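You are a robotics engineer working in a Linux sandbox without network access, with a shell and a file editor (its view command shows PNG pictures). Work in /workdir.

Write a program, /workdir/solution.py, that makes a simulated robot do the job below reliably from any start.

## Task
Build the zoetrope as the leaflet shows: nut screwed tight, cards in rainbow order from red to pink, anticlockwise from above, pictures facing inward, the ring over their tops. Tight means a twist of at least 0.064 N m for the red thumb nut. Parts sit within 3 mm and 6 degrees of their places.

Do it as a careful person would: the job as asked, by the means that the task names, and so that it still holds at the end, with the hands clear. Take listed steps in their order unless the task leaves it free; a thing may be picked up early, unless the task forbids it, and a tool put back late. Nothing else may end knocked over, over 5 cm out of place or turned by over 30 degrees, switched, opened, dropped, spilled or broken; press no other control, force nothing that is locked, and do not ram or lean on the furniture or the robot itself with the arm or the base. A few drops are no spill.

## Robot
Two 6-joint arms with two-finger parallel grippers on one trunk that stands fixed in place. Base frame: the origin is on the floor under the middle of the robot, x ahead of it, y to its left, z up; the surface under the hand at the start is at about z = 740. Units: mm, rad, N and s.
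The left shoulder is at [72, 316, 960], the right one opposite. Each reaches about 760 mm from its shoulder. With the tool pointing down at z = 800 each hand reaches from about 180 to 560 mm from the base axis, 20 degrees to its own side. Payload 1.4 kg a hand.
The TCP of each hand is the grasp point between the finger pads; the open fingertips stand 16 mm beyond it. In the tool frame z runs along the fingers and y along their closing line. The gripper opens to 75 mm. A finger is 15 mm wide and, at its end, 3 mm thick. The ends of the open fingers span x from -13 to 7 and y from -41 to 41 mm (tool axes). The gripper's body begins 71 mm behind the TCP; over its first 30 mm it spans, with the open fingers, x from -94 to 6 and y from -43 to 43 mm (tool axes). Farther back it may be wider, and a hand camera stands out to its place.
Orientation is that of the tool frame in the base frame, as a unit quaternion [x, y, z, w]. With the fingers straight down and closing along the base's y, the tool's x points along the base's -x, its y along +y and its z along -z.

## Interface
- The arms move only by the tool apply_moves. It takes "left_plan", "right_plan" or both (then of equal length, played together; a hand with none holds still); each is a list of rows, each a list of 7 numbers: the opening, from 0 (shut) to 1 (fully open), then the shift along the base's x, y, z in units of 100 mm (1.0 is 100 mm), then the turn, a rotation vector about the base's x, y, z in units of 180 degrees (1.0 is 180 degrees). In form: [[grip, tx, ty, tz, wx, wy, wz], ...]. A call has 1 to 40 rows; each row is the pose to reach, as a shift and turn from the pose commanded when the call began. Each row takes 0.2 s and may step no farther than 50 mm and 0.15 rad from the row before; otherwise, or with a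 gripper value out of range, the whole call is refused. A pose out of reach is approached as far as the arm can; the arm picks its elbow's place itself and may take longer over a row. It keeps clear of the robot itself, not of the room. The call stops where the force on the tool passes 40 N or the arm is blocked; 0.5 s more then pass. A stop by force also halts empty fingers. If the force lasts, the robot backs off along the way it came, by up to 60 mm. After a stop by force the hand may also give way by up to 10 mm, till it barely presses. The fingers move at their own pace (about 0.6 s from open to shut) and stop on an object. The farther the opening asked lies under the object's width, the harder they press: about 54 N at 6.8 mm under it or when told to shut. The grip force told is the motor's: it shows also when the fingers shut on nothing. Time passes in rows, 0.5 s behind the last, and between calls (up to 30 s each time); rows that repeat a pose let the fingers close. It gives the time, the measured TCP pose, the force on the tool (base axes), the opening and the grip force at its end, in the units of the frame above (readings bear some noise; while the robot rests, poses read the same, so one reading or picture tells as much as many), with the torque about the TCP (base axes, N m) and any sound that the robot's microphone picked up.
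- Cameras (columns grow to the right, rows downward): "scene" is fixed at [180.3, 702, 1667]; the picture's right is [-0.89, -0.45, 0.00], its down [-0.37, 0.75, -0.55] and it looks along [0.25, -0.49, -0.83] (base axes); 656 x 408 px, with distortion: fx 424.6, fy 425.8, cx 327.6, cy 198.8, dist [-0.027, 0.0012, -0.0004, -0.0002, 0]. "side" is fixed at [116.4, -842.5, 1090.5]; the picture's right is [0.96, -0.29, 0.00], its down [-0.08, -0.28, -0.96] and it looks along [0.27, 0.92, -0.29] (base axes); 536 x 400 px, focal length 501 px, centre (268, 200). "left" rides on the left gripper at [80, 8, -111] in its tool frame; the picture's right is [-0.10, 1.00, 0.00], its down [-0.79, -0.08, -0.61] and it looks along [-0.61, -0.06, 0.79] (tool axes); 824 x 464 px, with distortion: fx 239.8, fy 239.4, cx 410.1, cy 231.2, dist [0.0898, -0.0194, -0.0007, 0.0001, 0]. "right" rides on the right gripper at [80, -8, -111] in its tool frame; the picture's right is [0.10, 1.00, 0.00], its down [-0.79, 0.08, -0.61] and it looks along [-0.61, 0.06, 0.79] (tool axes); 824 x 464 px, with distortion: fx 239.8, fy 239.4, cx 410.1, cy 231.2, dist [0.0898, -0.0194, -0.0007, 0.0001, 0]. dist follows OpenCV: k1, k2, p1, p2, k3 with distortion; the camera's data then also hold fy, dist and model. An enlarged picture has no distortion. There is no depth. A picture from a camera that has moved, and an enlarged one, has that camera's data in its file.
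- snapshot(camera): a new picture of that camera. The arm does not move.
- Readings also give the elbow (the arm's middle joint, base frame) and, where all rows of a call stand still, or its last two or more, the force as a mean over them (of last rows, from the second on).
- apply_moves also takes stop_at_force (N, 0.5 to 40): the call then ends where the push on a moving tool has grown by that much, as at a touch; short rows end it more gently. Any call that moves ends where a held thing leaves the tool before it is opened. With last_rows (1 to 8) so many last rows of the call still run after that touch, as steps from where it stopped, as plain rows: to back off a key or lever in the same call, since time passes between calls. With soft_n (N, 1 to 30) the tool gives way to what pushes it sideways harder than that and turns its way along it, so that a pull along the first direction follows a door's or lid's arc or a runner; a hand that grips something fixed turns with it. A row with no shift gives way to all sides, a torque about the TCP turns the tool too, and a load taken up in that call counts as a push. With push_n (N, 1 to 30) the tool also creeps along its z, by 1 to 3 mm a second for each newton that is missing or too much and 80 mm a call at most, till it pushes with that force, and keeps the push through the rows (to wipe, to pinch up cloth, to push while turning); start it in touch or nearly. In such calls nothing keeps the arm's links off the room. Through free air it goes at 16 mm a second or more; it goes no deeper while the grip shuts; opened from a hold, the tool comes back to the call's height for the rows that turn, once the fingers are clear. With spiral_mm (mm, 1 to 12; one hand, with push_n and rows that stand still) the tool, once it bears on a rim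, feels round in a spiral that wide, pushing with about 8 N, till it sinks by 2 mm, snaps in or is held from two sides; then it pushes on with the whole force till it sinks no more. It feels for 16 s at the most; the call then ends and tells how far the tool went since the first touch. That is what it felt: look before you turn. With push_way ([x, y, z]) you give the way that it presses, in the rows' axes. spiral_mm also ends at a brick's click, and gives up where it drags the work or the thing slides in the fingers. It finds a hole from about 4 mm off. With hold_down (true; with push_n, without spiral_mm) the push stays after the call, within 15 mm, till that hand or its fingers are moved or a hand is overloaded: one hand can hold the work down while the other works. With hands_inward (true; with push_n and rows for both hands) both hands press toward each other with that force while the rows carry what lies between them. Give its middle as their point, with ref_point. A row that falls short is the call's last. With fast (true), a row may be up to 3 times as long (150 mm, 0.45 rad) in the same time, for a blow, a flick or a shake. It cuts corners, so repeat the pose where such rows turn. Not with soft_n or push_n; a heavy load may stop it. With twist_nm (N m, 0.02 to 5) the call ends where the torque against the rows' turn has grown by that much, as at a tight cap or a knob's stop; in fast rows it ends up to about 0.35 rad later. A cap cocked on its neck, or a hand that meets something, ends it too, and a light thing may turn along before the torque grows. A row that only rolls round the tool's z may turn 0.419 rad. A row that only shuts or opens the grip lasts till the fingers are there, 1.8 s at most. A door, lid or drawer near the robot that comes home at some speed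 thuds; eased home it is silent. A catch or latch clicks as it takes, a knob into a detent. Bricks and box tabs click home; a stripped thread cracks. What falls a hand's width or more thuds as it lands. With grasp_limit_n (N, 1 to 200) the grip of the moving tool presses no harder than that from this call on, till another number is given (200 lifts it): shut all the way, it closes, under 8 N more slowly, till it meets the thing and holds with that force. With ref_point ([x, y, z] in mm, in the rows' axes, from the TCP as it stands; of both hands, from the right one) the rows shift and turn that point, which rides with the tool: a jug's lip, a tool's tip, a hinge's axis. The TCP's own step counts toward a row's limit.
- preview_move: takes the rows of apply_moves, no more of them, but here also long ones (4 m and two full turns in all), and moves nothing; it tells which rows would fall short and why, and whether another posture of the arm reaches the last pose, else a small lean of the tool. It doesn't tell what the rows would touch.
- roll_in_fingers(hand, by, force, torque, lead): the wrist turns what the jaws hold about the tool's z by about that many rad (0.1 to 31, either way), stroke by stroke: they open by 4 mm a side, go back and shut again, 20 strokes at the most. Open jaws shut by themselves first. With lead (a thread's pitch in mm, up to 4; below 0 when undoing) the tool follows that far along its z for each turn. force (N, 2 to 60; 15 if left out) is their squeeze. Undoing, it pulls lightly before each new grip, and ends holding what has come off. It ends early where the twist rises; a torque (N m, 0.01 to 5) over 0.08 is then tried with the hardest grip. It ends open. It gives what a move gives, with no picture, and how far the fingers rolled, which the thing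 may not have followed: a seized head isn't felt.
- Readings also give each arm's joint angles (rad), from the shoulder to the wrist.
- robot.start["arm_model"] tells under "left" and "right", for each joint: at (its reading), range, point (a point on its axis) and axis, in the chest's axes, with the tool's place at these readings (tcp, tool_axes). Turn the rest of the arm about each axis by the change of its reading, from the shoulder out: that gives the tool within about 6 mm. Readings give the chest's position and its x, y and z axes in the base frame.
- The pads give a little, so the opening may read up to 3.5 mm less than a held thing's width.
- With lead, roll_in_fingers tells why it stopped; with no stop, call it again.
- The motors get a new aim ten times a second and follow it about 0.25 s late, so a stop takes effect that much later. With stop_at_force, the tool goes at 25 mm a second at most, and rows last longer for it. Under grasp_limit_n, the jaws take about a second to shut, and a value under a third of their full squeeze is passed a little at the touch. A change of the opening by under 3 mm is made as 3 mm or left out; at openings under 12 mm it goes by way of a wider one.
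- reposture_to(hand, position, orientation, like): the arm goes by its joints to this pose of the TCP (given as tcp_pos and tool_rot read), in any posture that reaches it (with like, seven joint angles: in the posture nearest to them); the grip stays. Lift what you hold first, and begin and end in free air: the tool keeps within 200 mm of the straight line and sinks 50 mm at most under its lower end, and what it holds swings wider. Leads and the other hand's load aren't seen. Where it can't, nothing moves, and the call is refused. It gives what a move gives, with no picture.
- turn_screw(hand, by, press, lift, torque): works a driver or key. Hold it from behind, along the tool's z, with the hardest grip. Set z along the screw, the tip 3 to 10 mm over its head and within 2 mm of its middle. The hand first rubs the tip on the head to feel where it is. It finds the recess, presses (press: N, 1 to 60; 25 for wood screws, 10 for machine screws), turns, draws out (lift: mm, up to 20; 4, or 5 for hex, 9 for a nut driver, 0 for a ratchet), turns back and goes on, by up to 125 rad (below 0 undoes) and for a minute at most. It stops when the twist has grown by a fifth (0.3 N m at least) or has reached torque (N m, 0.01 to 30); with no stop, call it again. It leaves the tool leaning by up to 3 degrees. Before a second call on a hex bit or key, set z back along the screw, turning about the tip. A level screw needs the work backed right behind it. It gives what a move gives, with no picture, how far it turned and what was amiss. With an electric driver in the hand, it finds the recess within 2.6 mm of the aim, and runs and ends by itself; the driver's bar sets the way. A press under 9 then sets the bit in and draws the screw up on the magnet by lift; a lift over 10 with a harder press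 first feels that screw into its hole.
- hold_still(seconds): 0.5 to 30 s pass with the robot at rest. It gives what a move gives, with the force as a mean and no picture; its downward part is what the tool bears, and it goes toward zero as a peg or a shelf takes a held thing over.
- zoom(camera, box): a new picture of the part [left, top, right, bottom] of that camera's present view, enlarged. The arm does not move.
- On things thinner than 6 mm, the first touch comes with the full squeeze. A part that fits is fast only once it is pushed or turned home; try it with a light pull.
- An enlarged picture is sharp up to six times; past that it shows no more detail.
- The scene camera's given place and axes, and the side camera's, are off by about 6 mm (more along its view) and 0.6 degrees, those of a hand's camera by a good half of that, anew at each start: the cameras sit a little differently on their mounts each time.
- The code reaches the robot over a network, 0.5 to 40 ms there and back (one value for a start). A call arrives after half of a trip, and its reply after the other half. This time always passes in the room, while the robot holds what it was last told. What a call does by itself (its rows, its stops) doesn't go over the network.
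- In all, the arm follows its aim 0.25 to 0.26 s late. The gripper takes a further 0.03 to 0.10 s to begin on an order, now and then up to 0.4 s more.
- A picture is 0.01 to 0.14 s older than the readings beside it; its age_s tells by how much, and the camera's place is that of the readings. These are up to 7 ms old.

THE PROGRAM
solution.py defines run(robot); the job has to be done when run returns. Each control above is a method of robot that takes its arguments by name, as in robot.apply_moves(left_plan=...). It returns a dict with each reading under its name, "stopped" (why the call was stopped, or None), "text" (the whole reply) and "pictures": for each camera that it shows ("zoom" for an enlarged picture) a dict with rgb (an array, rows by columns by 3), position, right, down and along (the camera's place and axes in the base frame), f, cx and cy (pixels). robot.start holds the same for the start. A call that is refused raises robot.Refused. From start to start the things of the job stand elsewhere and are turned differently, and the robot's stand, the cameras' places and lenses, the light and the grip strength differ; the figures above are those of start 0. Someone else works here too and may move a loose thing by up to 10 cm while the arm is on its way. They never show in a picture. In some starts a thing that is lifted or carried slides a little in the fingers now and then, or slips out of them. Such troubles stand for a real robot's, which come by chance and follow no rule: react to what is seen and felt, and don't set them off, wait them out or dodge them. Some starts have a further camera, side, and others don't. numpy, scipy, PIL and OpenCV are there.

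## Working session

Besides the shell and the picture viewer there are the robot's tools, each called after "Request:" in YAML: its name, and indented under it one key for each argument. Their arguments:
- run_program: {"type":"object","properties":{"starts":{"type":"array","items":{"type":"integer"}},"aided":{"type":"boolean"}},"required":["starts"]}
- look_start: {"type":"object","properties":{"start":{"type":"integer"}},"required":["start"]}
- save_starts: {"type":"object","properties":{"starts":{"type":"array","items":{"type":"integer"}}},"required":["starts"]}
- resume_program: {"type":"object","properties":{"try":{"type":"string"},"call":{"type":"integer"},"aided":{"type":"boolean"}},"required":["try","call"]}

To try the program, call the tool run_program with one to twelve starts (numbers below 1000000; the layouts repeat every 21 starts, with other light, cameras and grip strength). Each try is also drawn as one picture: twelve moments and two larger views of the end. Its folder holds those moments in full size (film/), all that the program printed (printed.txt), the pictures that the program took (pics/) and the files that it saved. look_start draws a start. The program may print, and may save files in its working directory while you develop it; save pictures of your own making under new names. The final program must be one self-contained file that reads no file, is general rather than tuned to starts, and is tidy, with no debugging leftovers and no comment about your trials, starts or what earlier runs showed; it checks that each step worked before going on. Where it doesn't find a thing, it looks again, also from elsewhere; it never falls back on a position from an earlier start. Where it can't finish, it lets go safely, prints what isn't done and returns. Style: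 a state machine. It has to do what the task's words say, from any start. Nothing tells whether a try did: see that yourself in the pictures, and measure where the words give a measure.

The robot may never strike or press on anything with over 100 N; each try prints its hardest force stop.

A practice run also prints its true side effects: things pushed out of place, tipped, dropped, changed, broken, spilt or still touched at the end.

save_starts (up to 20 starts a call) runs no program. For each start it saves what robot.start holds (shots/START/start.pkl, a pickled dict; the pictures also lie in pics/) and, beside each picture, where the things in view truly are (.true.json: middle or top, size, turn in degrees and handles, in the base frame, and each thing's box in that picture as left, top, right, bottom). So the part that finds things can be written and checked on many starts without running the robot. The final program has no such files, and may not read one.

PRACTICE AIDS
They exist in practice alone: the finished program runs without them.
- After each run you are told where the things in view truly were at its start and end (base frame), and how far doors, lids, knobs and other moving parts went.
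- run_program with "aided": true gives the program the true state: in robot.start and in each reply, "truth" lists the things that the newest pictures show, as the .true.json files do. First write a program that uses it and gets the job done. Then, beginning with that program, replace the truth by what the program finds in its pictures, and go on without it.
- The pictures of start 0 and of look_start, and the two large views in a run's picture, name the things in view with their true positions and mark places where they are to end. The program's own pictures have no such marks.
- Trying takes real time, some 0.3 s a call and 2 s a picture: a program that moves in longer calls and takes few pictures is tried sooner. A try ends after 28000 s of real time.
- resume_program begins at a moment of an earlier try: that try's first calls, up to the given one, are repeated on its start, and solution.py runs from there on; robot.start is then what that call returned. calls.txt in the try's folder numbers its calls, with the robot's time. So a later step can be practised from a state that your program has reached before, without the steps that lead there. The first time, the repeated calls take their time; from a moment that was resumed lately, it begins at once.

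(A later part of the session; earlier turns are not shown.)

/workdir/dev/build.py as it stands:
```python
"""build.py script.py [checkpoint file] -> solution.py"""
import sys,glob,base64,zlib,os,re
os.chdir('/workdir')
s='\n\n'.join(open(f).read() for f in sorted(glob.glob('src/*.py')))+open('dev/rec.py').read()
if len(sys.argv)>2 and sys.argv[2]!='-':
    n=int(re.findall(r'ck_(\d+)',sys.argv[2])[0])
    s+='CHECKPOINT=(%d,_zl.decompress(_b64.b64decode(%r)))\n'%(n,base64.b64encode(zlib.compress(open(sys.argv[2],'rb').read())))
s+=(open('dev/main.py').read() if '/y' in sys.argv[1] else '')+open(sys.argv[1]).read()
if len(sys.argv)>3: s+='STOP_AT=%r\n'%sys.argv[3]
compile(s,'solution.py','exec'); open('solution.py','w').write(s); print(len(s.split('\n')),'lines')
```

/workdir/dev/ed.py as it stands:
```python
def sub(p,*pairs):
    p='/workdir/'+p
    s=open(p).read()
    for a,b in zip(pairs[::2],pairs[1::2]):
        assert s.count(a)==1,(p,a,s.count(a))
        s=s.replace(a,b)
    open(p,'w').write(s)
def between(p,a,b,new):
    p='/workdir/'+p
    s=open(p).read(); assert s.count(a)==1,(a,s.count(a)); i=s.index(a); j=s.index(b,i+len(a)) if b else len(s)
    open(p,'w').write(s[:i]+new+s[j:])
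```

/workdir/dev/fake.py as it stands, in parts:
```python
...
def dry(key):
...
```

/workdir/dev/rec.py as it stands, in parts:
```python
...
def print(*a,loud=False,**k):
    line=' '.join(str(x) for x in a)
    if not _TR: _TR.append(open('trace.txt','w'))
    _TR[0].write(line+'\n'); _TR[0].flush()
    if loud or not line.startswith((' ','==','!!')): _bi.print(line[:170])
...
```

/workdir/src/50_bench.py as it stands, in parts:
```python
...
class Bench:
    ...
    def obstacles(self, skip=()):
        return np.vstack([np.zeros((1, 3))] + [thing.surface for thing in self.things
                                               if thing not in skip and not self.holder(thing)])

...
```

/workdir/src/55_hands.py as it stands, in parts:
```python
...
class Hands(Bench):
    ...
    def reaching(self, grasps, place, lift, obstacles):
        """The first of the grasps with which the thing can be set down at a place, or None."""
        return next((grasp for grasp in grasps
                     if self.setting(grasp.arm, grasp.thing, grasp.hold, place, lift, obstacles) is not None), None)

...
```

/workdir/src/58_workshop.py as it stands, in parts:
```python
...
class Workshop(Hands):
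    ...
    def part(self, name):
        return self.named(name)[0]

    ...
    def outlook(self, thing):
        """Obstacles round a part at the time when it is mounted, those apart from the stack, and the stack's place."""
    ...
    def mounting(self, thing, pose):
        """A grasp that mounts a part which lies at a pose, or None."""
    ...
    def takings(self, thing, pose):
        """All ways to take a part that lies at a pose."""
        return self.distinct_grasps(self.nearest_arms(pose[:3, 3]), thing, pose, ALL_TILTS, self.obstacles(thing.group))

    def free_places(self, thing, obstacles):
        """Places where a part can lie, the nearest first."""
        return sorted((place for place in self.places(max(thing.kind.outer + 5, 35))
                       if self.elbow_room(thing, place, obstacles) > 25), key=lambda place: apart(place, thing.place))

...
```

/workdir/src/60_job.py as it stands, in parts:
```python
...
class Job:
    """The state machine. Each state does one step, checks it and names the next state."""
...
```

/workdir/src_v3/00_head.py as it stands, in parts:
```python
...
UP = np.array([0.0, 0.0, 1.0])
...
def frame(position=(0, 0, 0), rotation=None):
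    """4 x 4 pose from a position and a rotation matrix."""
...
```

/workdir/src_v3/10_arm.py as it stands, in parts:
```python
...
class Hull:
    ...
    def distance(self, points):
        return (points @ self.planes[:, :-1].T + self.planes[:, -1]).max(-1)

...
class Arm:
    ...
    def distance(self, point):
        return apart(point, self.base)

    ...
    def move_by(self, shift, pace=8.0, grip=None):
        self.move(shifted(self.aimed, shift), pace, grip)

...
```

```bash
cd /workdir; cat dev/fake.py | head -120
```

```text
"""kinematic dry run of the planning: python3 dev/fake.py 0,1,r5,... [-v]"""
import sys; sys.path.insert(0,'/workdir/dev')
from off import *
ROOMS=pickle.load(open('/workdir/tmp/rooms.pkl','rb'))
FAR={11:(688,274,21),17:(650,462,26),12:(568,361,-9),15:(532,459,-10)}
NAMES={'stan':'stand','coll':'collar','turn':'turntable','ring':'ring','nut':'nut','rack':'rack'}
def known(s):
    out=[]
    for t in layout(s):
        if 'card' in t['name'] and 'rack' not in t['name']: continue
        n=NAMES.get(t['name'].split()[-1][:4])
        if n: out.append((n,t['centre'][0],t['centre'][1],t['yaw']*DEG if n=='rack' else 0))
    if sum(o[0]=='rack' for o in out)<2:
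        f=glob.glob('/workdir/runs/0*_start%d/ck_00[34]*.pkl'%s)
        if f and s not in FAR:
            blob=pickle.loads(open(sorted(f)[-1],'rb').read())
            j=thaw(open(sorted(f)[-1],'rb').read(),None); B=getattr(j,'hands',None) or j.shop
            r=max(B.named('rack'),key=lambda r:r.place[0]); out.append(('rack',*r.place[:2],heading(r.pose[:3,0])))
        else: out.append(('rack',*FAR[s][:2],(90+FAR[s][2])*DEG))
    return out
def mk(o): return Thing(o[0],upright(o[1],o[2],TABLE,o[3]))
def make(key):
    if not key.startswith('r'):
        s=int(key); things=[mk(o) for o in known(s)]; room=ROOMS.get(s)
    else:
        rng=np.random.default_rng(int(key[1:])); room=None
        while True:
            s=rng.integers(20); base=known(s)
            things=[mk((n,x+rng.normal(0,8),y+rng.normal(0,15),a+rng.normal(0,0.06))) for n,x,y,a in base if n=='rack']
            edge=min(o[1]-(KINDS[o[0]].outer if o[0]!='rack' else 30) for o in base)
            ok=True
            for n in('stand','turntable','ring','collar','collar','nut'):
                for k in range(200):
                    o=[o for o in known(rng.integers(20)) if o[0]==n]; o=o[rng.integers(len(o))]
                    t=mk((n,o[1]+rng.normal(0,25),o[2]+rng.normal(0,25),0))
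                    pts=np.vstack([u.surface for u in things])
                    if Hands.elbow_room(t,t.place,pts)>(30 if t.kind.outer<20 else 20) and t.place[0]-t.kind.outer>edge and min(apart(t.place,(60,300)),apart(t.place,(60,-300)))<712: things.append(t); break
                else: ok=False
            if ok: break
    if room is None:
        edge=min(t.surface[:,0].min() for t in things)-25
        room=np.clip(np.minimum(np.minimum(GRID[...,0]-edge,edge+480-GRID[...,0]),GRID[...,1]+520),0,None)
    racks=sorted([t for t in things if t.name=='rack'],key=lambda r:r.place[0])
    for rack,cols in zip(racks,(('red','pink','yellow','blue'),('teal','orange','purple','green'))):
        if rack.pose[1,0]<0: rack.pose=rack.pose@upright(0,0,0,math.pi)
        for along,c in zip(RACK_SLOTS,cols):
            t=Thing('card',np.eye(4)); t.join(rack,frame((along,0,RACK_FLOOR))); t.colour,t.label=c,c+' card'; things.append(t)
    return things,room
class Sim:
    Refused=RuntimeError
    def __init__(s): s.start=pickle.load(open('/workdir/shots/0/start.pkl','rb')); s.t=0; s.calls=0
LOG=[]; TARGET=[None]
def play(a,path,grip=None,**o):
    a.grip=a.grip if grip is None else grip
    poses=[a.chain(j)[0] for j in [a.aim]+list(path)]
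    for p,q in zip(poses,poses[1:]):
        d=difference(p,q); k=3 if o.get('fast') else 1
        assert np.linalg.norm(d[:3])<50*k and np.linalg.norm(d[3:])<0.15*k,('row too long',d)
    a.robot.t+=0.2*len(path)+1; a.robot.calls+=1
    a.aim=path[-1].copy(); a.joints=a.aim.copy()
    if a.grip==0:
        near=[t for t in SHOP.things if t.kind.width and np.linalg.norm(t.surface-a.pose[:3,3],axis=1).min()<20]
        t=a.load or TARGET[0] or (min(near,key=lambda t:np.linalg.norm(t.surface-carry(a.pose,8*UP),axis=1).min()-5*(t.name=='nut')) if near else None)
        a.opening=t.kind.width-0.5 if t else 0
    else: a.opening=a.grip
    return 'twist_nm' in o
Arm.play=play
Arm.snapshot=lambda a:None
Bench.glance=lambda s,a,p:None
Bench.look=lambda s,a,t,reach=8:(t.move_to(t.resting),True)[1]
Bench.standing_card=lambda s,a,c,x,y:c.pose
def lal(s,a): a.load.move_to(a.pose@a.hold)
Bench.look_at_load=lal
Bench.find_in=lambda s,p,t:True
Job.height_on_spindle=lambda s,t,g: NUT_SEAT if t.name=='nut' else g
Job.thread_holds=lambda s,f:True
Job.ring_miss=lambda s:np.zeros(3)
_st=Job.stroke
Job.stroke=lambda s,a:(_st(s,a),4.0)[1]
Job.card_corners=lambda s,c,f=Job.card_corners:f(s,c)
_pick,_put,_drag,_spin=Hands.pick,Hands.put,Hands.drag,Job.spin_by
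def tilt(h): return math.acos(min(1,-h[2,2]))/DEG
def pick(s,g):
    LOG.append('%s%s%s%s'%(g.arm.name[0].upper(),(g.thing.colour or g.thing.name)[:3],'t%.0f'%tilt(g.hold) if tilt(g.hold)>1 else '','/%.0f'%(g.lean/DEG) if g.lean else '')); TARGET[0]=g.thing; _pick(s,g); TARGET[0]=None
def put(s,a,p): LOG[-1]+='>%d,%d'%(p[0],p[1]); _put(s,a,p)
def drag(s,a,t,h,sh): LOG.append('DRAG %s %.0f t%.0f'%(t.name,np.linalg.norm(sh),tilt(h))); _drag(s,a,t,h,sh)
def spin(s,g,a): LOG.append('SPIN %.0f'%(a/DEG)); _spin(s,g,a)
Hands.pick,Hands.put,Hands.drag,Job.spin_by=pick,put,drag,spin
_haul,_push=Hands.haul,Hands.push
def haul(s,g,goal):
    r=g.thing.group[0]; d=difference(r.pose,goal); LOG.append('HAUL %s/%.0f %.0f,%.0f y%.0f'%(g.thing.colour[:3],g.lean/DEG,d[0],d[1],d[5]/DEG)); TARGET[0]=g.thing; _haul(s,g,goal); TARGET[0]=None
def push(s,a,r,h,t): _push(s,a,r,h,t); LOG.append('PUSH t%.0f rest %.0f'%(t/DEG,apart(r.place,h)))
Hands.haul,Hands.push=haul,push
def dry(key):
    global SHOP
    things,room=make(key); r=Sim(); job=Job(r); SHOP=job.shop; LOG.clear()
    if '-v' in sys.argv: print(' | '.join('%s %d,%d'%(t.name[:4],*t.place[:2])+(' y%d'%(heading(t.pose[:3,0])/DEG) if t.name=='rack' else '') for t in things if not t.colour))
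    def survey(s,aside): s.things,s.room=things,room
    Bench.survey=survey
    import off; out=[]; off.print=lambda *a:out.append(' '.join(map(str,a)))
    t=time.time()
    try: job.run()
    finally: del off.print
    print(key,'OK' if len(out)==1 else 'TROUBLE' if out[-1].startswith('The z') else 'FAILED','%.0fs cpu, %d calls %.0fs:'%(time.time()-t,r.calls,r.t),' '.join(LOG) if len(out)>1 or '-q' not in sys.argv else '')
    for l in list(dict.fromkeys(out[:-1]))[:4]: print('     ',l)
    return job
if __name__=='__main__':
    for k in sys.argv[1].split(','): dry(k)
```

```bash
cd /workdir; python3 - <<'E'
import sys; sys.path.insert(0,'/workdir/dev')
from ed import *
sub('dev/fake.py',"Job.ring_miss=lambda s:np.zeros(3)\n","Job.ring_miss=lambda s:np.zeros(3)\nBench.peek=lambda s,a,t:None\nJob.touch_down=lambda s:s.arm.move_by(-16*UP)\n")
E
(timeout 550 python3 -u dev/fake.py 0,2,4,7,8,11,13 > tmp/f1.txt 2>&1 &) ; timeout 550 python3 -u dev/fake.py 17,18,3,1,5,9,19 > tmp/f2.txt 2>&1; sleep 20; cat tmp/f1.txt tmp/f2.txt | cut -c1-330
```

```text
0 OK 11s cpu, 233 calls 598s: Lcol>285,40 Lsta>372,88 Lcol Rturt20 Lcolt10 Lnut Lblu Ltea Lgre/3 Lyel Lpurt12 Lpin Lred Lora Rrin
2 OK 16s cpu, 250 calls 633s: Lstat20>372,34 Lcol Lnut>390,160 Rturt20 Lcol Lnut HAUL ora/4 -16,-1 y0 Lblu Lteat12 Lgre/3 Lyel Lpurt24 Lpin Lredt12 SPIN -30 Lorat12 Rrin
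4 OK 25s cpu, 265 calls 670s: Lstat10>420,64 Rcolt20 Rnutt10>420,-80 Rturt38>615,-125 Rturt30 Lcolt20 Lnut HAUL pur/8 -32,13 y0 Lblu Ltea/3 Lgre/3 Lyelt12 Lpurt24 Lpin Lredt12 SPIN 45 Lorat12/3 Rrin
7 OK 31s cpu, 278 calls 726s: Lstat10>414,70 Lcol Lnutt20>525,115 Lturt38>630,175 Lturt30 Rcolt38>615,-95 Rcolt30 Lnut HAUL ora/8 -24,-40 y0 Lblut12 Ltea/3 Lgre Lyel SPIN 150 Lpurt12 Lpin Lred Lora PUSH t20 rest 16 Rrin
8 OK 24s cpu, 249 calls 646s: Lstat10>372,58 Rcol Rturt20 Lcolt44>600,55 Lcolt30 Lnut HAUL ora/0 -8,-2 y-8 Lblu Lteat24/3 Lgre Lyel Lpur Lpin Lred SPIN 30 Lorat24 Rrin
17 OK 19s cpu, 256 calls 669s: Lstat10>420,124 Rcolt30 Rturt30 Lcolt38>630,160 Lcolt30 Lnut HAUL pur/20 -99,-35 y0 Lblu Lteat24/3 Lgre Lyel Lpur Lpin Lred SPIN 30 Lorat24 PUSH t30 rest 0 Rrint20
18 OK 32s cpu, 262 calls 707s: Lstat38>414,64 Lcol Rnutt10>420,-80 Lturt52>570,-5 Rturt30 Lcolt10 Lnut HAUL ora/0 -16,1 y0 Lblut12 Ltea Lgret24/3 Lyel SPIN 150 Lpur Lpin Lred Lorat12 Rrin
3 OK 31s cpu, 245 calls 634s: Lstat20>378,28 DRAG collar 30 t50 Lcolt44>600,55 Lcolt30 Rturt20 Lcolt30 Lnut Lblu Ltea Lgre Lyelt12 Lpur Lpin Lredt12 SPIN 45 Lorat12 Rrin
1 OK 18s cpu, 249 calls 633s: Lnut>330,-65 Lstat20>372,52 Lcol Rturt20 Rcolt38>585,-35 Rcolt30 Lnut Lblu Lteat24 Lgre Lyel Lpur Lpin Lred SPIN 30 Lorat12 Rrin
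5 OK 22s cpu, 239 calls 616s: Lsta>372,88 Rcol Rturt20 Lcolt44>600,55 Lcolt30 Lnut Lblu Ltea SPIN 30 Lgret24 Lyel Lpurt12 Lpin Lred Lora Rrin
9 OK 15s cpu, 251 calls 638s: Lcol>360,145 Lstat10>372,40 Lcol Rturt20 Rcolt20 Rnut>345,-140 Lnut Lblu Lteat24/3 Lgre Lyel Lpur Lpin Lred SPIN 45 Lorat24 Rrin
19 OK 16s cpu, 250 calls 637s: Lcol>300,-20 Lstat10>384,34 Rcol Rturt20 Rcol Rnut>345,-140 Lnut Lblu Ltea Lgre Lyelt12 Lpur Lpin Lredt12 SPIN 45 Lorat12 Rrin
```

```bash
cd /workdir; sleep 30; tail -n +6 tmp/f1.txt | cut -c1-400
```

```text
(no output)
```

```bash
cd /workdir; ps aux | grep fake | head -3; cat > tmp/t9.py <<'E'
import sys,faulthandler; sys.path.insert(0,'/workdir/dev')
faulthandler.dump_traceback_later(70,exit=True)
sys.argv=['x','11','-v']
import fake
import signal
def h(*a): print(fake.LOG,flush=True)
signal.signal(signal.SIGALRM,h); signal.alarm(65)
fake.dry('11')
E
python3 tmp/t9.py 2>&1 | tail -22 | cut -c1-250
```

```text
agent    10375  0.0  0.0   7696  3272 ?        S    22:41   0:00 timeout 550 python3 -u dev/fake.py 0,2,4,7,8,11,13
agent    10419  0.0  0.0   4320  2604 ?        S    22:44   0:00 grep fake
stan 472,174 | coll 530,41 | coll 585,222 | turn 709,27 | ring 510,-320 | nut 743,-104 | rack 457,394 y92 | rack 688,274 y111
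['Lsta>468,154', 'Lcolt20', 'DRAG turntable 30 t55', 'Lturt52>570,25', 'Lturt30', 'Lcolt20', 'DRAG nut 75 t60', 'Rnutt38>480,-5', 'Lnut', 'HAUL ora/28 -124,37 y-16', 'Lblu', 'Lteat24', 'Lgre', 'Lyelt12', 'Lpur/3', 'Lpin', 'Lredt12', 'SPIN 45', 'Lorat
Timeout (0:01:10)!
Thread 0x00007f67c26a3780 (most recent call first):
  File "/workdir/src/10_arm.py", line 109 in chain
  File "/workdir/src/10_arm.py", line 116 in tool
  File "/workdir/src/10_arm.py", line 135 in solve
  File "/workdir/src/55_hands.py", line 88 in workable
  File "/workdir/src/55_hands.py", line 99 in grasps
  File "/workdir/src/55_hands.py", line 117 in distinct_grasps
  File "/workdir/src/55_hands.py", line 125 in <genexpr>
  File "/workdir/src/55_hands.py", line 125 in reaching
  File "/workdir/src/58_workshop.py", line 101 in mounting
  File "/workdir/src/58_workshop.py", line 138 in suits
  File "/workdir/src/58_workshop.py", line 144 in bring
  File "/workdir/src/58_workshop.py", line 109 in prepare
  File "/workdir/src/58_workshop.py", line 116 in fetch
  File "/workdir/src/60_job.py", line 197 in approach
  File "/workdir/src/60_job.py", line 496 in fit_ring
  File "/workdir/src/60_job.py", line 21 in run
  File "/workdir/dev/fake.py", line 104 in dry
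  File "/workdir/tmp/t9.py", line 8 in <module>
```

```bash
cd /workdir; tail -n +6 tmp/f1.txt | cut -c1-600; pkill -f dev/fake.py; cat > tmp/t9.py <<'E'
import sys; sys.path.insert(0,'/workdir/dev')
sys.argv=['x','11','-v']
import fake
from fake import *
class Stop(Exception): pass
def fr(s): raise Stop
Job.fit_ring=fr
try: fake.dry('11')
except Stop: pass
shop=fake.SHOP; print(fake.LOG)
ring=shop.part('ring')
for t in shop.things:
    if not t.colour: print(t.name,t.place)
around=shop.obstacles([ring])
places=shop.free_places(ring,np.vstack([around,shop.outlook(ring)[0]])); print(len(places))
grasps=list(shop.takings(ring,ring.resting)); print(len(grasps))
L,R=shop.arms
for p in places:
    if L.distance(p)<640 and R.distance(p)<700:
        t=time.time(); m=shop.mounting(ring,frame(p)); print(p[:2],'L %.0f R %.0f'%(L.distance(p),R.distance(p)),m and m.arm.name,bool(shop.reaching(grasps,p,20,around)),'%.2f'%(time.time()-t))
E
timeout 400 python3 tmp/t9.py 2>&1 | cut -c1-400 | head -60
```

```text
11 OK 163s cpu, 291 calls 770s: Lsta>468,154 Lcolt20 DRAG turntable 30 t55 Lturt52>570,25 Lturt30 Lcolt20 DRAG nut 75 t60 Rnutt38>480,-5 Lnut HAUL ora/28 -124,37 y-16 Lblu Lteat24 Lgre Lyelt12 Lpur/3 Lpin Lredt12 SPIN 45 Lorat24 PUSH t30 rest 24 Rrin>495,-155 Lrint30
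13 OK 14s cpu, 250 calls 649s: Lcol>495,70 Lstat30>402,34 Lcolt10 Rturt20 Lcolt10 Lnut HAUL ora/0 -8,1 y8 Lblu Ltea Lgret24/3 Lyel Lpurt24 SPIN 60 Lpint12 Lred Lora Rrin
stan 472,174 | coll 530,41 | coll 585,222 | turn 709,27 | ring 510,-320 | nut 743,-104 | rack 457,394 y92 | rack 688,274 y111
['Lsta>468,154', 'Lcolt20', 'DRAG turntable 30 t55', 'Lturt52>570,25', 'Lturt30', 'Lcolt20', 'DRAG nut 75 t60', 'Rnutt38>480,-5', 'Lnut', 'HAUL ora/28 -124,37 y-16', 'Lblu', 'Lteat24', 'Lgre', 'Lyelt12', 'Lpur/3', 'Lpin', 'Lredt12', 'SPIN 45', 'Lorat24', 'PUSH t30 rest 24']
stand [468. 154. 740.]
collar [468. 154. 780.]
collar [468. 154. 832.]
turntable [468. 154. 792.]
ring [ 510. -320.  740.]
nut [468.  154.  844.5]
rack [457. 394. 740.]
rack [685.91 297.91 740.  ]
570
12
[ 510. -155.] L 640 R 473 left True 0.89
[ 495. -155.] L 629 R 459 left True 0.89
[ 510. -140.] L 629 R 478 left True 0.87
[ 495. -140.] L 619 R 464 left True 0.89
[ 510. -125.] L 619 R 483 left True 0.89
[ 495. -125.] L 608 R 469 left True 0.87
[ 525. -125.] L 630 R 497 left True 0.90
[ 510. -110.] L 609 R 489 left True 0.96
[ 495. -110.] L 598 R 475 left True 0.98
[ 525. -110.] L 620 R 502 left True 1.00
[ 540. -110.] L 631 R 516 left True 0.97
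[510. -95.] L 599 R 495 left True 0.97
[495. -95.] L 588 R 481 left True 0.93
[525. -95.] L 610 R 508 left True 0.98
[540. -95.] L 622 R 522 left True 0.99
[555. -95.] L 633 R 536 left True 0.96
[510. -80.] L 589 R 501 left True 0.93
[495. -80.] L 578 R 488 left True 0.91
[525. -80.] L 600 R 514 left True 0.95
[540. -80.] L 612 R 528 left True 0.98
[555. -80.] L 624 R 542 left True 1.01
[570. -80.] L 636 R 555 left True 1.00
[510. -65.] L 579 R 508 left True 0.88
[495. -65.] L 568 R 494 left True 0.94
[525. -65.] L 591 R 521 left True 0.92
[540. -65.] L 603 R 534 left True 0.95
[555. -65.] L 615 R 548 left True 0.98
[570. -65.] L 627 R 562 left True 0.97
[585. -65.] L 639 R 575 left True 0.97
[510. -50.] L 570 R 515 left True 0.94
[495. -50.] L 558 R 502 left True 0.90
[525. -50.] L 582 R 528 left True 0.93
[540. -50.] L 594 R 541 left True 0.90
[555. -50.] L 606 R 555 left True 0.97
[570. -50.] L 618 R 568 left True 1.00
[585. -50.] L 631 R 582 left True 0.92
[510. -35.] L 561 R 522 left True 0.92
[495. -35.] L 549 R 509 left True 0.93
[525. -35.] L 573 R 535 left True 0.86
[540. -35.] L 585 R 548 left True 0.87
[555. -35.] L 598 R 562 left True 0.92
[570. -35.] L 610 R 575 left True 0.90
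[585. -35.] L 623 R 588 left True 0.91
[600. -35.] L 635 R 602 left True 0.86
[525. -20.] L 564 R 543 left True 0.88
[540. -20.] L 577 R 556 left True 0.85
[555. -20.] L 589 R 569 left True 0.85
[570. -20.] L 602 R 582 left True 0.87
```

```bash
cd /workdir; python3 dev/build.py dev/main.py
```

```text
2699 lines
```

Request:
run_program:
  starts: [38,32,25,23]

```text
start 38: the program ran to its end; ended at 941 s after 709 calls; force stops 0; side effects: none; picture: runs/041_start38/film.png
truly, at the start (base frame, mm): spindle stand middle [518.0, 119.0, 797.0], turned -153.0 degrees; brass collar middle [447.0, -5.0, 746.0], turned 65.0 degrees; brass collar middle [649.0, 140.0, 746.0], turned 12.0 degrees; slotted turntable middle [614.0, -61.0, 760.0], turned -90.0 degrees; red picture card middle [451.0, 383.0, 788.0], turned 97.0 degrees; orange picture card middle [665.0, 433.0, 788.0], turned 116.0 degrees; yellow picture card middle [436.0, 514.0, 788.0], turned 97.0 degrees; green picture card middle [608.0, 552.0, 788.0], turned 116.0 degrees; teal picture card middle [693.0, 373.0, 788.0], turned 116.0 degrees; blue picture card middle [428.0, 580.0, 788.0], turned 97.0 degrees; purple picture card middle [636.0, 492.0, 788.0], turned 116.0 degrees; pink picture card middle [443.0, 449.0, 788.0], turned 97.0 degrees; black rim ring middle [536.0, -299.0, 748.0], turned 36.0 degrees; red thumb nut middle [385.0, 22.0, 747.0], turned -151.0 degrees; card rack middle [441.0, 482.0, 749.0], turned -83.0 degrees
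truly, at the end (base frame, mm): spindle stand middle [407.0, 123.0, 797.0], turned -173.0 degrees; brass collar middle [407.0, 123.0, 786.0], turned 63.0 degrees; brass collar middle [406.0, 122.0, 838.0], turned 56.0 degrees; slotted turntable middle [406.0, 122.0, 812.0], turned -27.0 degrees; red picture card middle [472.0, 144.0, 838.0], turned 108.0 degrees; orange picture card middle [437.0, 183.0, 838.0], turned 153.0 degrees; yellow picture card middle [385.0, 186.0, 838.0], turned -162.0 degrees; green picture card middle [346.0, 153.0, 838.0], turned -117.0 degrees; teal picture card middle [342.0, 101.0, 838.0], turned -72.0 degrees; blue picture card middle [376.0, 61.0, 838.0], turned -27.0 degrees; purple picture card middle [427.0, 58.0, 838.0], turned 18.0 degrees; pink picture card middle [467.0, 91.0, 838.0], turned 63.0 degrees; black rim ring middle [536.0, -299.0, 748.0], turned 36.0 degrees; red thumb nut middle [407.0, 123.0, 852.0], turned -54.0 degrees; card rack middle [440.0, 482.0, 749.0], turned -83.0 degrees; easel head bar middle [555.0, -745.0, 747.0], turned 0.0 degrees
return_rack: the rack is not back in its place
return_rack: the rack is not back in its place
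return_rack: the rack is not back in its place
return_rack: the rack is not back in its place
return_rack: the rack is not back in its place
return_rack: the rack is not back in its place
return_rack: the rack is not back in its place
return_rack: the rack is not back in its place
Not done: the step 'return_rack' and those after it.

start 32: the program ran to its end; ended at 1141 s after 806 calls; force stops 0; side effects: none; picture: runs/041_start32/film.png
truly, at the start (base frame, mm): spindle stand middle [472.0, 174.0, 797.0], turned -88.0 degrees; brass collar middle [530.0, 41.0, 746.0], turned 34.0 degrees; brass collar middle [585.0, 222.0, 746.0], turned -10.0 degrees; slotted turntable middle [709.0, 27.0, 760.0], turned -10.0 degrees; red picture card middle [460.0, 295.0, 788.0], turned 92.0 degrees; orange picture card middle [699.0, 243.0, 788.0], turned 111.0 degrees; yellow picture card middle [454.0, 427.0, 788.0], turned 92.0 degrees; green picture card middle [651.0, 366.0, 788.0], turned 111.0 degrees; teal picture card middle [722.0, 181.0, 788.0], turned 111.0 degrees; blue picture card middle [451.0, 493.0, 788.0], turned 92.0 degrees; purple picture card middle [675.0, 305.0, 788.0], turned 111.0 degrees; pink picture card middle [457.0, 361.0, 788.0], turned 92.0 degrees; black rim ring middle [510.0, -320.0, 748.0], turned -170.0 degrees; red thumb nut middle [743.0, -104.0, 747.0], turned 170.0 degrees; card rack middle [457.0, 394.0, 749.0], turned -88.0 degrees
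truly, at the end (base frame, mm): spindle stand middle [461.0, 151.0, 797.0], turned -118.0 degrees; brass collar middle [461.0, 150.0, 786.0], turned 16.0 degrees; brass collar middle [461.0, 150.0, 838.0], turned 33.0 degrees; slotted turntable middle [461.0, 150.0, 812.0], turned 31.0 degrees; red picture card middle [527.0, 133.0, 838.0], turned 75.0 degrees; orange picture card middle [518.0, 185.0, 839.0], turned 121.0 degrees; yellow picture card middle [478.0, 215.0, 839.0], turned 166.0 degrees; green picture card middle [427.0, 208.0, 838.0], turned -149.0 degrees; teal picture card middle [395.0, 167.0, 838.0], turned -104.0 degrees; blue picture card middle [403.0, 116.0, 838.0], turned -59.0 degrees; purple picture card middle [444.0, 85.0, 838.0], turned -15.0 degrees; pink picture card middle [496.0, 91.0, 838.0], turned 31.0 degrees; black rim ring middle [594.0, 27.0, 748.0], turned -153.0 degrees; red thumb nut middle [461.0, 151.0, 852.0], turned -19.0 degrees; card rack middle [456.0, 394.0, 749.0], turned -87.0 degrees
fit_ring: the nut is not where it was
fit_ring: the nut is not where it was
fit_ring: the nut is not where it was
fit_ring: the nut is not where it was
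fit_ring: the nut is not where it was
fit_ring: the nut is not where it was
fit_ring: the nut is not where it was
fit_ring: the nut is not where it was
Not done: the step 'fit_ring' and those after it.

start 25: the program ran to its end; ended at 963 s after 781 calls; force stops 0; side effects: none; picture: runs/041_start25/film.png
truly, at the start (base frame, mm): spindle stand middle [499.0, 79.0, 797.0], turned -165.0 degrees; brass collar middle [412.0, -41.0, 746.0], turned 136.0 degrees; brass collar middle [380.0, 177.0, 746.0], turned -74.0 degrees; slotted turntable middle [650.0, -125.0, 760.0], turned -89.0 degrees; red picture card middle [406.0, 253.0, 788.0], turned 86.0 degrees; orange picture card middle [595.0, 299.0, 788.0], turned 89.0 degrees; yellow picture card middle [416.0, 385.0, 788.0], turned 86.0 degrees; green picture card middle [598.0, 431.0, 788.0], turned 89.0 degrees; teal picture card middle [594.0, 233.0, 788.0], turned 89.0 degrees; blue picture card middle [421.0, 450.0, 788.0], turned 86.0 degrees; purple picture card middle [597.0, 365.0, 788.0], turned 89.0 degrees; pink picture card middle [411.0, 319.0, 788.0], turned 86.0 degrees; black rim ring middle [445.0, -344.0, 748.0], turned 65.0 degrees; red thumb nut middle [515.0, -67.0, 747.0], turned 57.0 degrees; card rack middle [415.0, 352.0, 749.0], turned -94.0 degrees
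truly, at the end (base frame, mm): spindle stand middle [412.0, 91.0, 797.0], turned 167.0 degrees; brass collar middle [412.0, 91.0, 838.0], turned -122.0 degrees; brass collar middle [413.0, 91.0, 786.0], turned -32.0 degrees; slotted turntable middle [412.0, 91.0, 812.0], turned 32.0 degrees; red picture card middle [346.0, 107.0, 838.0], turned -103.0 degrees; orange picture card middle [354.0, 55.0, 838.0], turned -58.0 degrees; yellow picture card middle [397.0, 25.0, 838.0], turned -13.0 degrees; green picture card middle [448.0, 34.0, 838.0], turned 32.0 degrees; teal picture card middle [478.0, 77.0, 838.0], turned 77.0 degrees; blue picture card middle [470.0, 128.0, 838.0], turned 122.0 degrees; purple picture card middle [428.0, 158.0, 838.0], turned 167.0 degrees; pink picture card middle [376.0, 150.0, 838.0], turned -148.0 degrees; black rim ring middle [412.0, 92.0, 877.0], turned 60.0 degrees; red thumb nut middle [412.0, 91.0, 852.0], turned -150.0 degrees; card rack middle [414.0, 352.0, 749.0], turned -94.0 degrees; card rack middle [589.0, 340.0, 749.0], turned -92.0 degrees
The zoetrope is built.

start 23: the program ran to its end; ended at 1236 s after 1168 calls; force stops 0; side effects: none; picture: runs/041_start23/film.png
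truly, at the start (base frame, mm): spindle stand middle [543.0, 139.0, 797.0], turned -139.0 degrees; brass collar middle [462.0, 300.0, 746.0], turned 103.0 degrees; brass collar middle [326.0, 187.0, 746.0], turned 147.0 degrees; slotted turntable middle [517.0, -122.0, 760.0], turned -99.0 degrees; red picture card middle [316.0, 268.0, 788.0], turned 96.0 degrees; orange picture card middle [585.0, 361.0, 788.0], turned 94.0 degrees; yellow picture card middle [302.0, 400.0, 788.0], turned 96.0 degrees; green picture card middle [576.0, 493.0, 788.0], turned 94.0 degrees; teal picture card middle [590.0, 296.0, 788.0], turned 94.0 degrees; blue picture card middle [294.0, 465.0, 788.0], turned 96.0 degrees; purple picture card middle [581.0, 427.0, 788.0], turned 94.0 degrees; pink picture card middle [309.0, 334.0, 788.0], turned 96.0 degrees; black rim ring middle [397.0, -369.0, 748.0], turned 84.0 degrees; red thumb nut middle [384.0, 130.0, 747.0], turned 161.0 degrees; card rack middle [307.0, 367.0, 749.0], turned -84.0 degrees; card rack middle [585.0, 394.0, 749.0], turned -86.0 degrees
truly, at the end (base frame, mm): spindle stand middle [381.0, 27.0, 797.0], turned -179.0 degrees; brass collar middle [382.0, 27.0, 838.0], turned 94.0 degrees; brass collar middle [382.0, 27.0, 786.0], turned 113.0 degrees; slotted turntable middle [381.0, 27.0, 812.0], turned -44.0 degrees; red picture card middle [316.0, 268.0, 788.0], turned 96.0 degrees; orange picture card middle [559.0, 360.0, 787.0], turned 93.0 degrees; yellow picture card middle [301.0, 400.0, 788.0], turned 96.0 degrees; green picture card middle [548.0, 491.0, 787.0], turned 93.0 degrees; teal picture card middle [558.0, 294.0, 787.0], turned 93.0 degrees; blue picture card middle [257.0, -103.0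, 741.0], turned -59.0 degrees; purple picture card middle [556.0, 426.0, 787.0], turned 93.0 degrees; pink picture card middle [309.0, 334.0, 788.0], turned 96.0 degrees; black rim ring middle [397.0, -369.0, 748.0], turned 84.0 degrees; red thumb nut middle [381.0, 27.0, 852.0], turned 110.0 degrees; card rack middle [307.0, 367.0, 749.0], turned -84.0 degrees; rinsing cup middle [525.0, -710.0, 765.0], turned -90.0 degrees
tighten_nut: the nut is not between the fingers
insert_card: the blue card does not go into its slot
insert_card: the blue card does not go into its slot
insert_card: the blue card does not go into its slot
insert_card: the blue card does not go into its slot
insert_card: the blue card does not go into its slot
insert_card: the blue card does not go into its slot
insert_card: the blue card does not go into its slot
Not done: the step 'take_card' and those after it.
```

```bash
cd /workdir; grep -n -E "haul|push" runs/041_start38/trace.txt | head -5 | cut -c1-150; sed -n '/haul(/,/checkpoint/p' runs/041_start38/trace.txt | sed -e 's/  */ /g' | cut -c1-150 | head; sed -n '/next: return_rack/,$p' runs/041_start38/trace.txt | sed -e 's/  */ /g' | cut -c1-150 | head -40
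```

```text
168:== checkpoint 287 t=434 next: haul_rack (cpu 0)
169: [287 t=434] haul(left orange card tilt24 lean28, pose)
475: [616 t=826] push(left, rack, [664.74 442.18 740.  ], 0.52)
481: [627 t=846] push(left, rack, [664.74 442.18 740.  ], 0.52)
491: [646 t=870] push(left, rack, [664.74 442.18 740.  ], 0.52)
 [287 t=434] haul(left orange card tilt24 lean28, pose)
 [290] fit look rack step [ 2.62 -4.08 -0.03] [-0. -0.01 0.44] share 0.93 at [667.45 446.2 739.97]
 [291] fit standing_card orange step [-1.99 0.24 -1.1 ] [-1.62 -0.38 0.01] share 1.00
 [304] fit look rack step [ 2.19 -1.65 1.12] [ 0.03 0.01 -0.12] share 1.00 at [563.07 368.61 741.12]
== checkpoint 304 t=473 next: take_card (cpu 7)
== checkpoint 616 t=826 next: return_rack (cpu 0)
 [616 t=826] push(left, rack, [664.74 442.18 740. ], 0.52)
 [620] fit look rack step [-0.56 -1.35 -0.92] [ 0.18 0.27 -0.23] share 0.55 at [564.32 365.59 739.08]
 [625] fit look rack step [-18.09 2.52 -0.2 ] [ 0.46 0.15 -0.34] share 1.00 at [673.32 399.14 739.8 ]
!! TROUBLE at call 625
return_rack: the rack is not back in its place
== checkpoint 627 t=846 next: return_rack (cpu 0)
 [627 t=846] push(left, rack, [664.74 442.18 740. ], 0.52)
 [630] fit look rack step [-2.51 0.72 -1.53] [ 0.51 0.06 -0.11] share 1.00 at [673.22 396.53 738.47]
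 [635] fit look rack step [ 0.28 2.52 -1.03] [ 0.48 0.02 -0.08] share 1.00 at [673.54 397.51 738.97]
!! TROUBLE at call 635
return_rack: the rack is not back in its place
 [637 t=855] find_again(nut)
 [641] fit look nut step [-2.77 -0.16 0.49] [-0.04 -0.07 -0. ] share 0.80 at [408.42 111.3 844.99]
 [641 t=861] find_again(ring)
 [646] fit look ring step [ 1.63 -0.64 -2.83] [-0.2 -0.12 0. ] share 0.92 at [ 524.38 -315.46 737.17]
== checkpoint 646 t=870 next: return_rack (cpu 1)
 [646 t=870] push(left, rack, [664.74 442.18 740. ], 0.52)
 [651] fit look rack step [ 0.3 0.23 -1.75] [ 0.45 -0. -0.03] share 1.00 at [673.24 397.75 738.25]
 [656] fit look rack step [-0.17 1.74 -0.83] [ 0.45 0.05 -0.07] share 1.00 at [674.04 398.27 739.17]
!! TROUBLE at call 656
return_rack: the rack is not back in its place
== checkpoint 658 t=887 next: return_rack (cpu 0)
 [658 t=887] push(left, rack, [664.74 442.18 740. ], 0.52)
 [661] fit look rack step [-0.09 0.41 -1.06] [ 0.48 0.07 -0.06] share 1.00 at [673.66 398.08 738.94]
 [666] fit look rack step [-0.84 1.88 -1.15] [ 0.5 0.03 -0.11] share 1.00 at [673.94 397.7 738.85]
!! TROUBLE at call 666
return_rack: the rack is not back in its place
== checkpoint 668 t=897 next: return_rack (cpu 0)
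 [668 t=897] push(left, rack, [664.74 442.18 740. ], 0.52)
 [671] fit look rack step [-0.18 -0.09 -1.57] [ 0.47 0.06 -0.03] share 1.00 at [674.07 397.54 738.43]
 [676] fit look rack step [-0.28 1.8 -1.17] [ 0.47 0.07 -0.01] share 1.00 at [673.93 397.54 738.83]
!! TROUBLE at call 676
return_rack: the rack is not back in its place
== checkpoint 678 t=906 next: return_rack (cpu 0)
 [678 t=906] push(left, rack, [664.74 442.18 740. ], 0.52)
 [681] fit look rack step [-0.88 -0.15 -1.35] [ 0.47 0.07 -0.13] share 1.00 at [674.29 396.72 738.65]
 [686] fit look rack step [ 1.59 0.95 -1.15] [0.48 0.03 0.21] share 1.00 at [674.42 398.7 738.85]
!! TROUBLE at call 686
return_rack: the rack is not back in its place
```

```bash
cd /workdir; sed -n '/haul(/,/checkpoint/p' runs/041_start32/trace.txt | sed -e 's/  */ /g' | cut -c1-150 | head -5; sed -n '/next: return_rack/,$p' runs/041_start32/trace.txt | sed -e 's/  */ /g' | cut -c1-150 | head -42; sed -n '/next: return_rack/,/next: fit_ring/p' runs/040_start7/trace.txt | sed -e 's/  */ /g' | cut -c1-150
```

```text
 [358 t=526] haul(left orange card tilt24 lean28, pose)
 [361] fit look rack step [ 4.34 -1.88 -0.06] [ 0. -0.02 0.51] share 0.93 at [691.19 275.35 739.94]
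 [362] fit standing_card orange step [-1.26 0.67 -1.3 ] [-1.49 -0.3 0.15] share 1.00
 [375] fit look rack step [-1.31 -0.75 0.5 ] [ 0.04 0.17 -0.54] share 1.00 at [568.62 305.22 740.5 ]
== checkpoint 375 t=564 next: take_card (cpu 6)
== checkpoint 704 t=926 next: return_rack (cpu 0)
 [704 t=926] push(left, rack, [690.95 270.62 740. ], 0.52)
 [708] fit look rack step [-2.25 -5.15 -2.17] [0.44 0.17 0.38] share 1.00 at [574.38 303.99 737.83]
 [713] fit look rack step [14.53 0.69 -1.52] [0.52 0.09 0.11] share 0.98 at [688.21 303.57 738.48]
== checkpoint 713 t=944 next: fit_ring (cpu 1)
 [713 t=944] pick(right ring tilt30 lean0)
 [718] fit look ring step [5.15 1.19 1.4 ] [-0.36 0.16 0. ] share 0.93 at [ 516.26 -323.68 741.4 ]
 [726] fit look_at_load ring step [-5.71 0.07 1.35] [0.53 0.28 0. ] share 0.95 at [ 509.35 -322.96 766. ]
 [727 t=972] hover(0.14, 144.9, [0. 0.])
 [728] fit look_at_load ring step [0.07 0.05 0.04] [ 0.04 -0.07 0. ] share 0.92 at [463.5 149.66 897.73]
 [729] fit look nut step [0. 0. 0.] [0. 0. 0.] share 0.00 at [464.88 150.73 844.5 ]
!! TROUBLE at call 729
fit_ring: the nut is not where it was
 [730 t=972] find_again(nut)
 [735] fit look nut step [ 0.43 -0.59 0.7 ] [ 0.04 0.08 -0. ] share 0.87 at [465.14 150.05 845.2 ]
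== checkpoint 735 t=984 next: fit_ring (cpu 0)
 [737 t=994] hover(0.13, 144.9, [0. 0.])
 [738] fit look_at_load ring step [ 0.29 -0.04 0.13] [ 0.13 -0.02 0. ] share 0.94 at [465.75 148.57 895.83]
 [739] fit look nut step [0. 0. 0.] [0. 0. 0.] share 0.00 at [465.01 150.16 844.5 ]
!! TROUBLE at call 739
fit_ring: the nut is not where it was
 [740 t=995] find_again(nut)
 [744] fit look nut step [0.3 0.26 0.48] [0.05 0.05 0. ] share 0.93 at [465.36 150.33 844.98]
 [744 t=1005] find_again(nut)
 [747] fit look nut step [0.32 0.34 0.57] [-0. 0.08 0. ] share 0.90 at [465.7 150.68 845.07]
== checkpoint 747 t=1006 next: fit_ring (cpu 0)
 [749 t=1016] hover(0.13, 144.9, [0. 0.])
 [750] fit look_at_load ring step [0.23 0.11 0.08] [ 0.12 -0.04 0. ] share 0.92 at [465.12 150.04 896.09]
 [751] fit look nut step [0. 0. 0.] [0. 0. 0.] share 0.00 at [465.56 150.72 844.5 ]
!! TROUBLE at call 751
fit_ring: the nut is not where it was
 [752 t=1017] find_again(nut)
 [756] fit look nut step [ 0.34 -0.82 0.41] [ 0.06 0.04 -0. ] share 0.94 at [465.67 149.84 844.91]
== checkpoint 756 t=1027 next: fit_ring (cpu 0)
 [758 t=1037] hover(0.13, 144.9, [0. 0.])
 [759] fit look_at_load ring step [ 0.1 -0.06 0.17] [ 0.09 -0.01 0. ] share 0.96 at [465.47 148.19 896.87]
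 [760] fit look nut step [0. 0. 0.] [0. 0. 0.] share 0.00 at [465.63 149.96 844.5 ]
!! TROUBLE at call 760
fit_ring: the nut is not where it was
 [761 t=1038] find_again(nut)
 [765] fit look nut step [-0.12 0.11 0.41] [-0.01 0.07 0. ] share 0.96 at [465.54 150.1 844.91]
== checkpoint 765 t=1048 next: fit_ring (cpu 0)
== checkpoint 625 t=853 next: return_rack (cpu 0)
 [625 t=853] push(left, rack, [567.4 484.4 740. ], 0.35)
 [629] fit look rack step [ 6.29 -4.08 -2.03] [ 0.38 0.02 -0.21] share 0.87 at [551.47 453.54 737.97]
 [634] fit look rack step [-3.78 5.71 -1.48] [ 0.4 0.04 -0.9 ] share 1.00 at [570.66 464.5 738.52]
== checkpoint 634 t=867 next: fit_ring (cpu 1)
```

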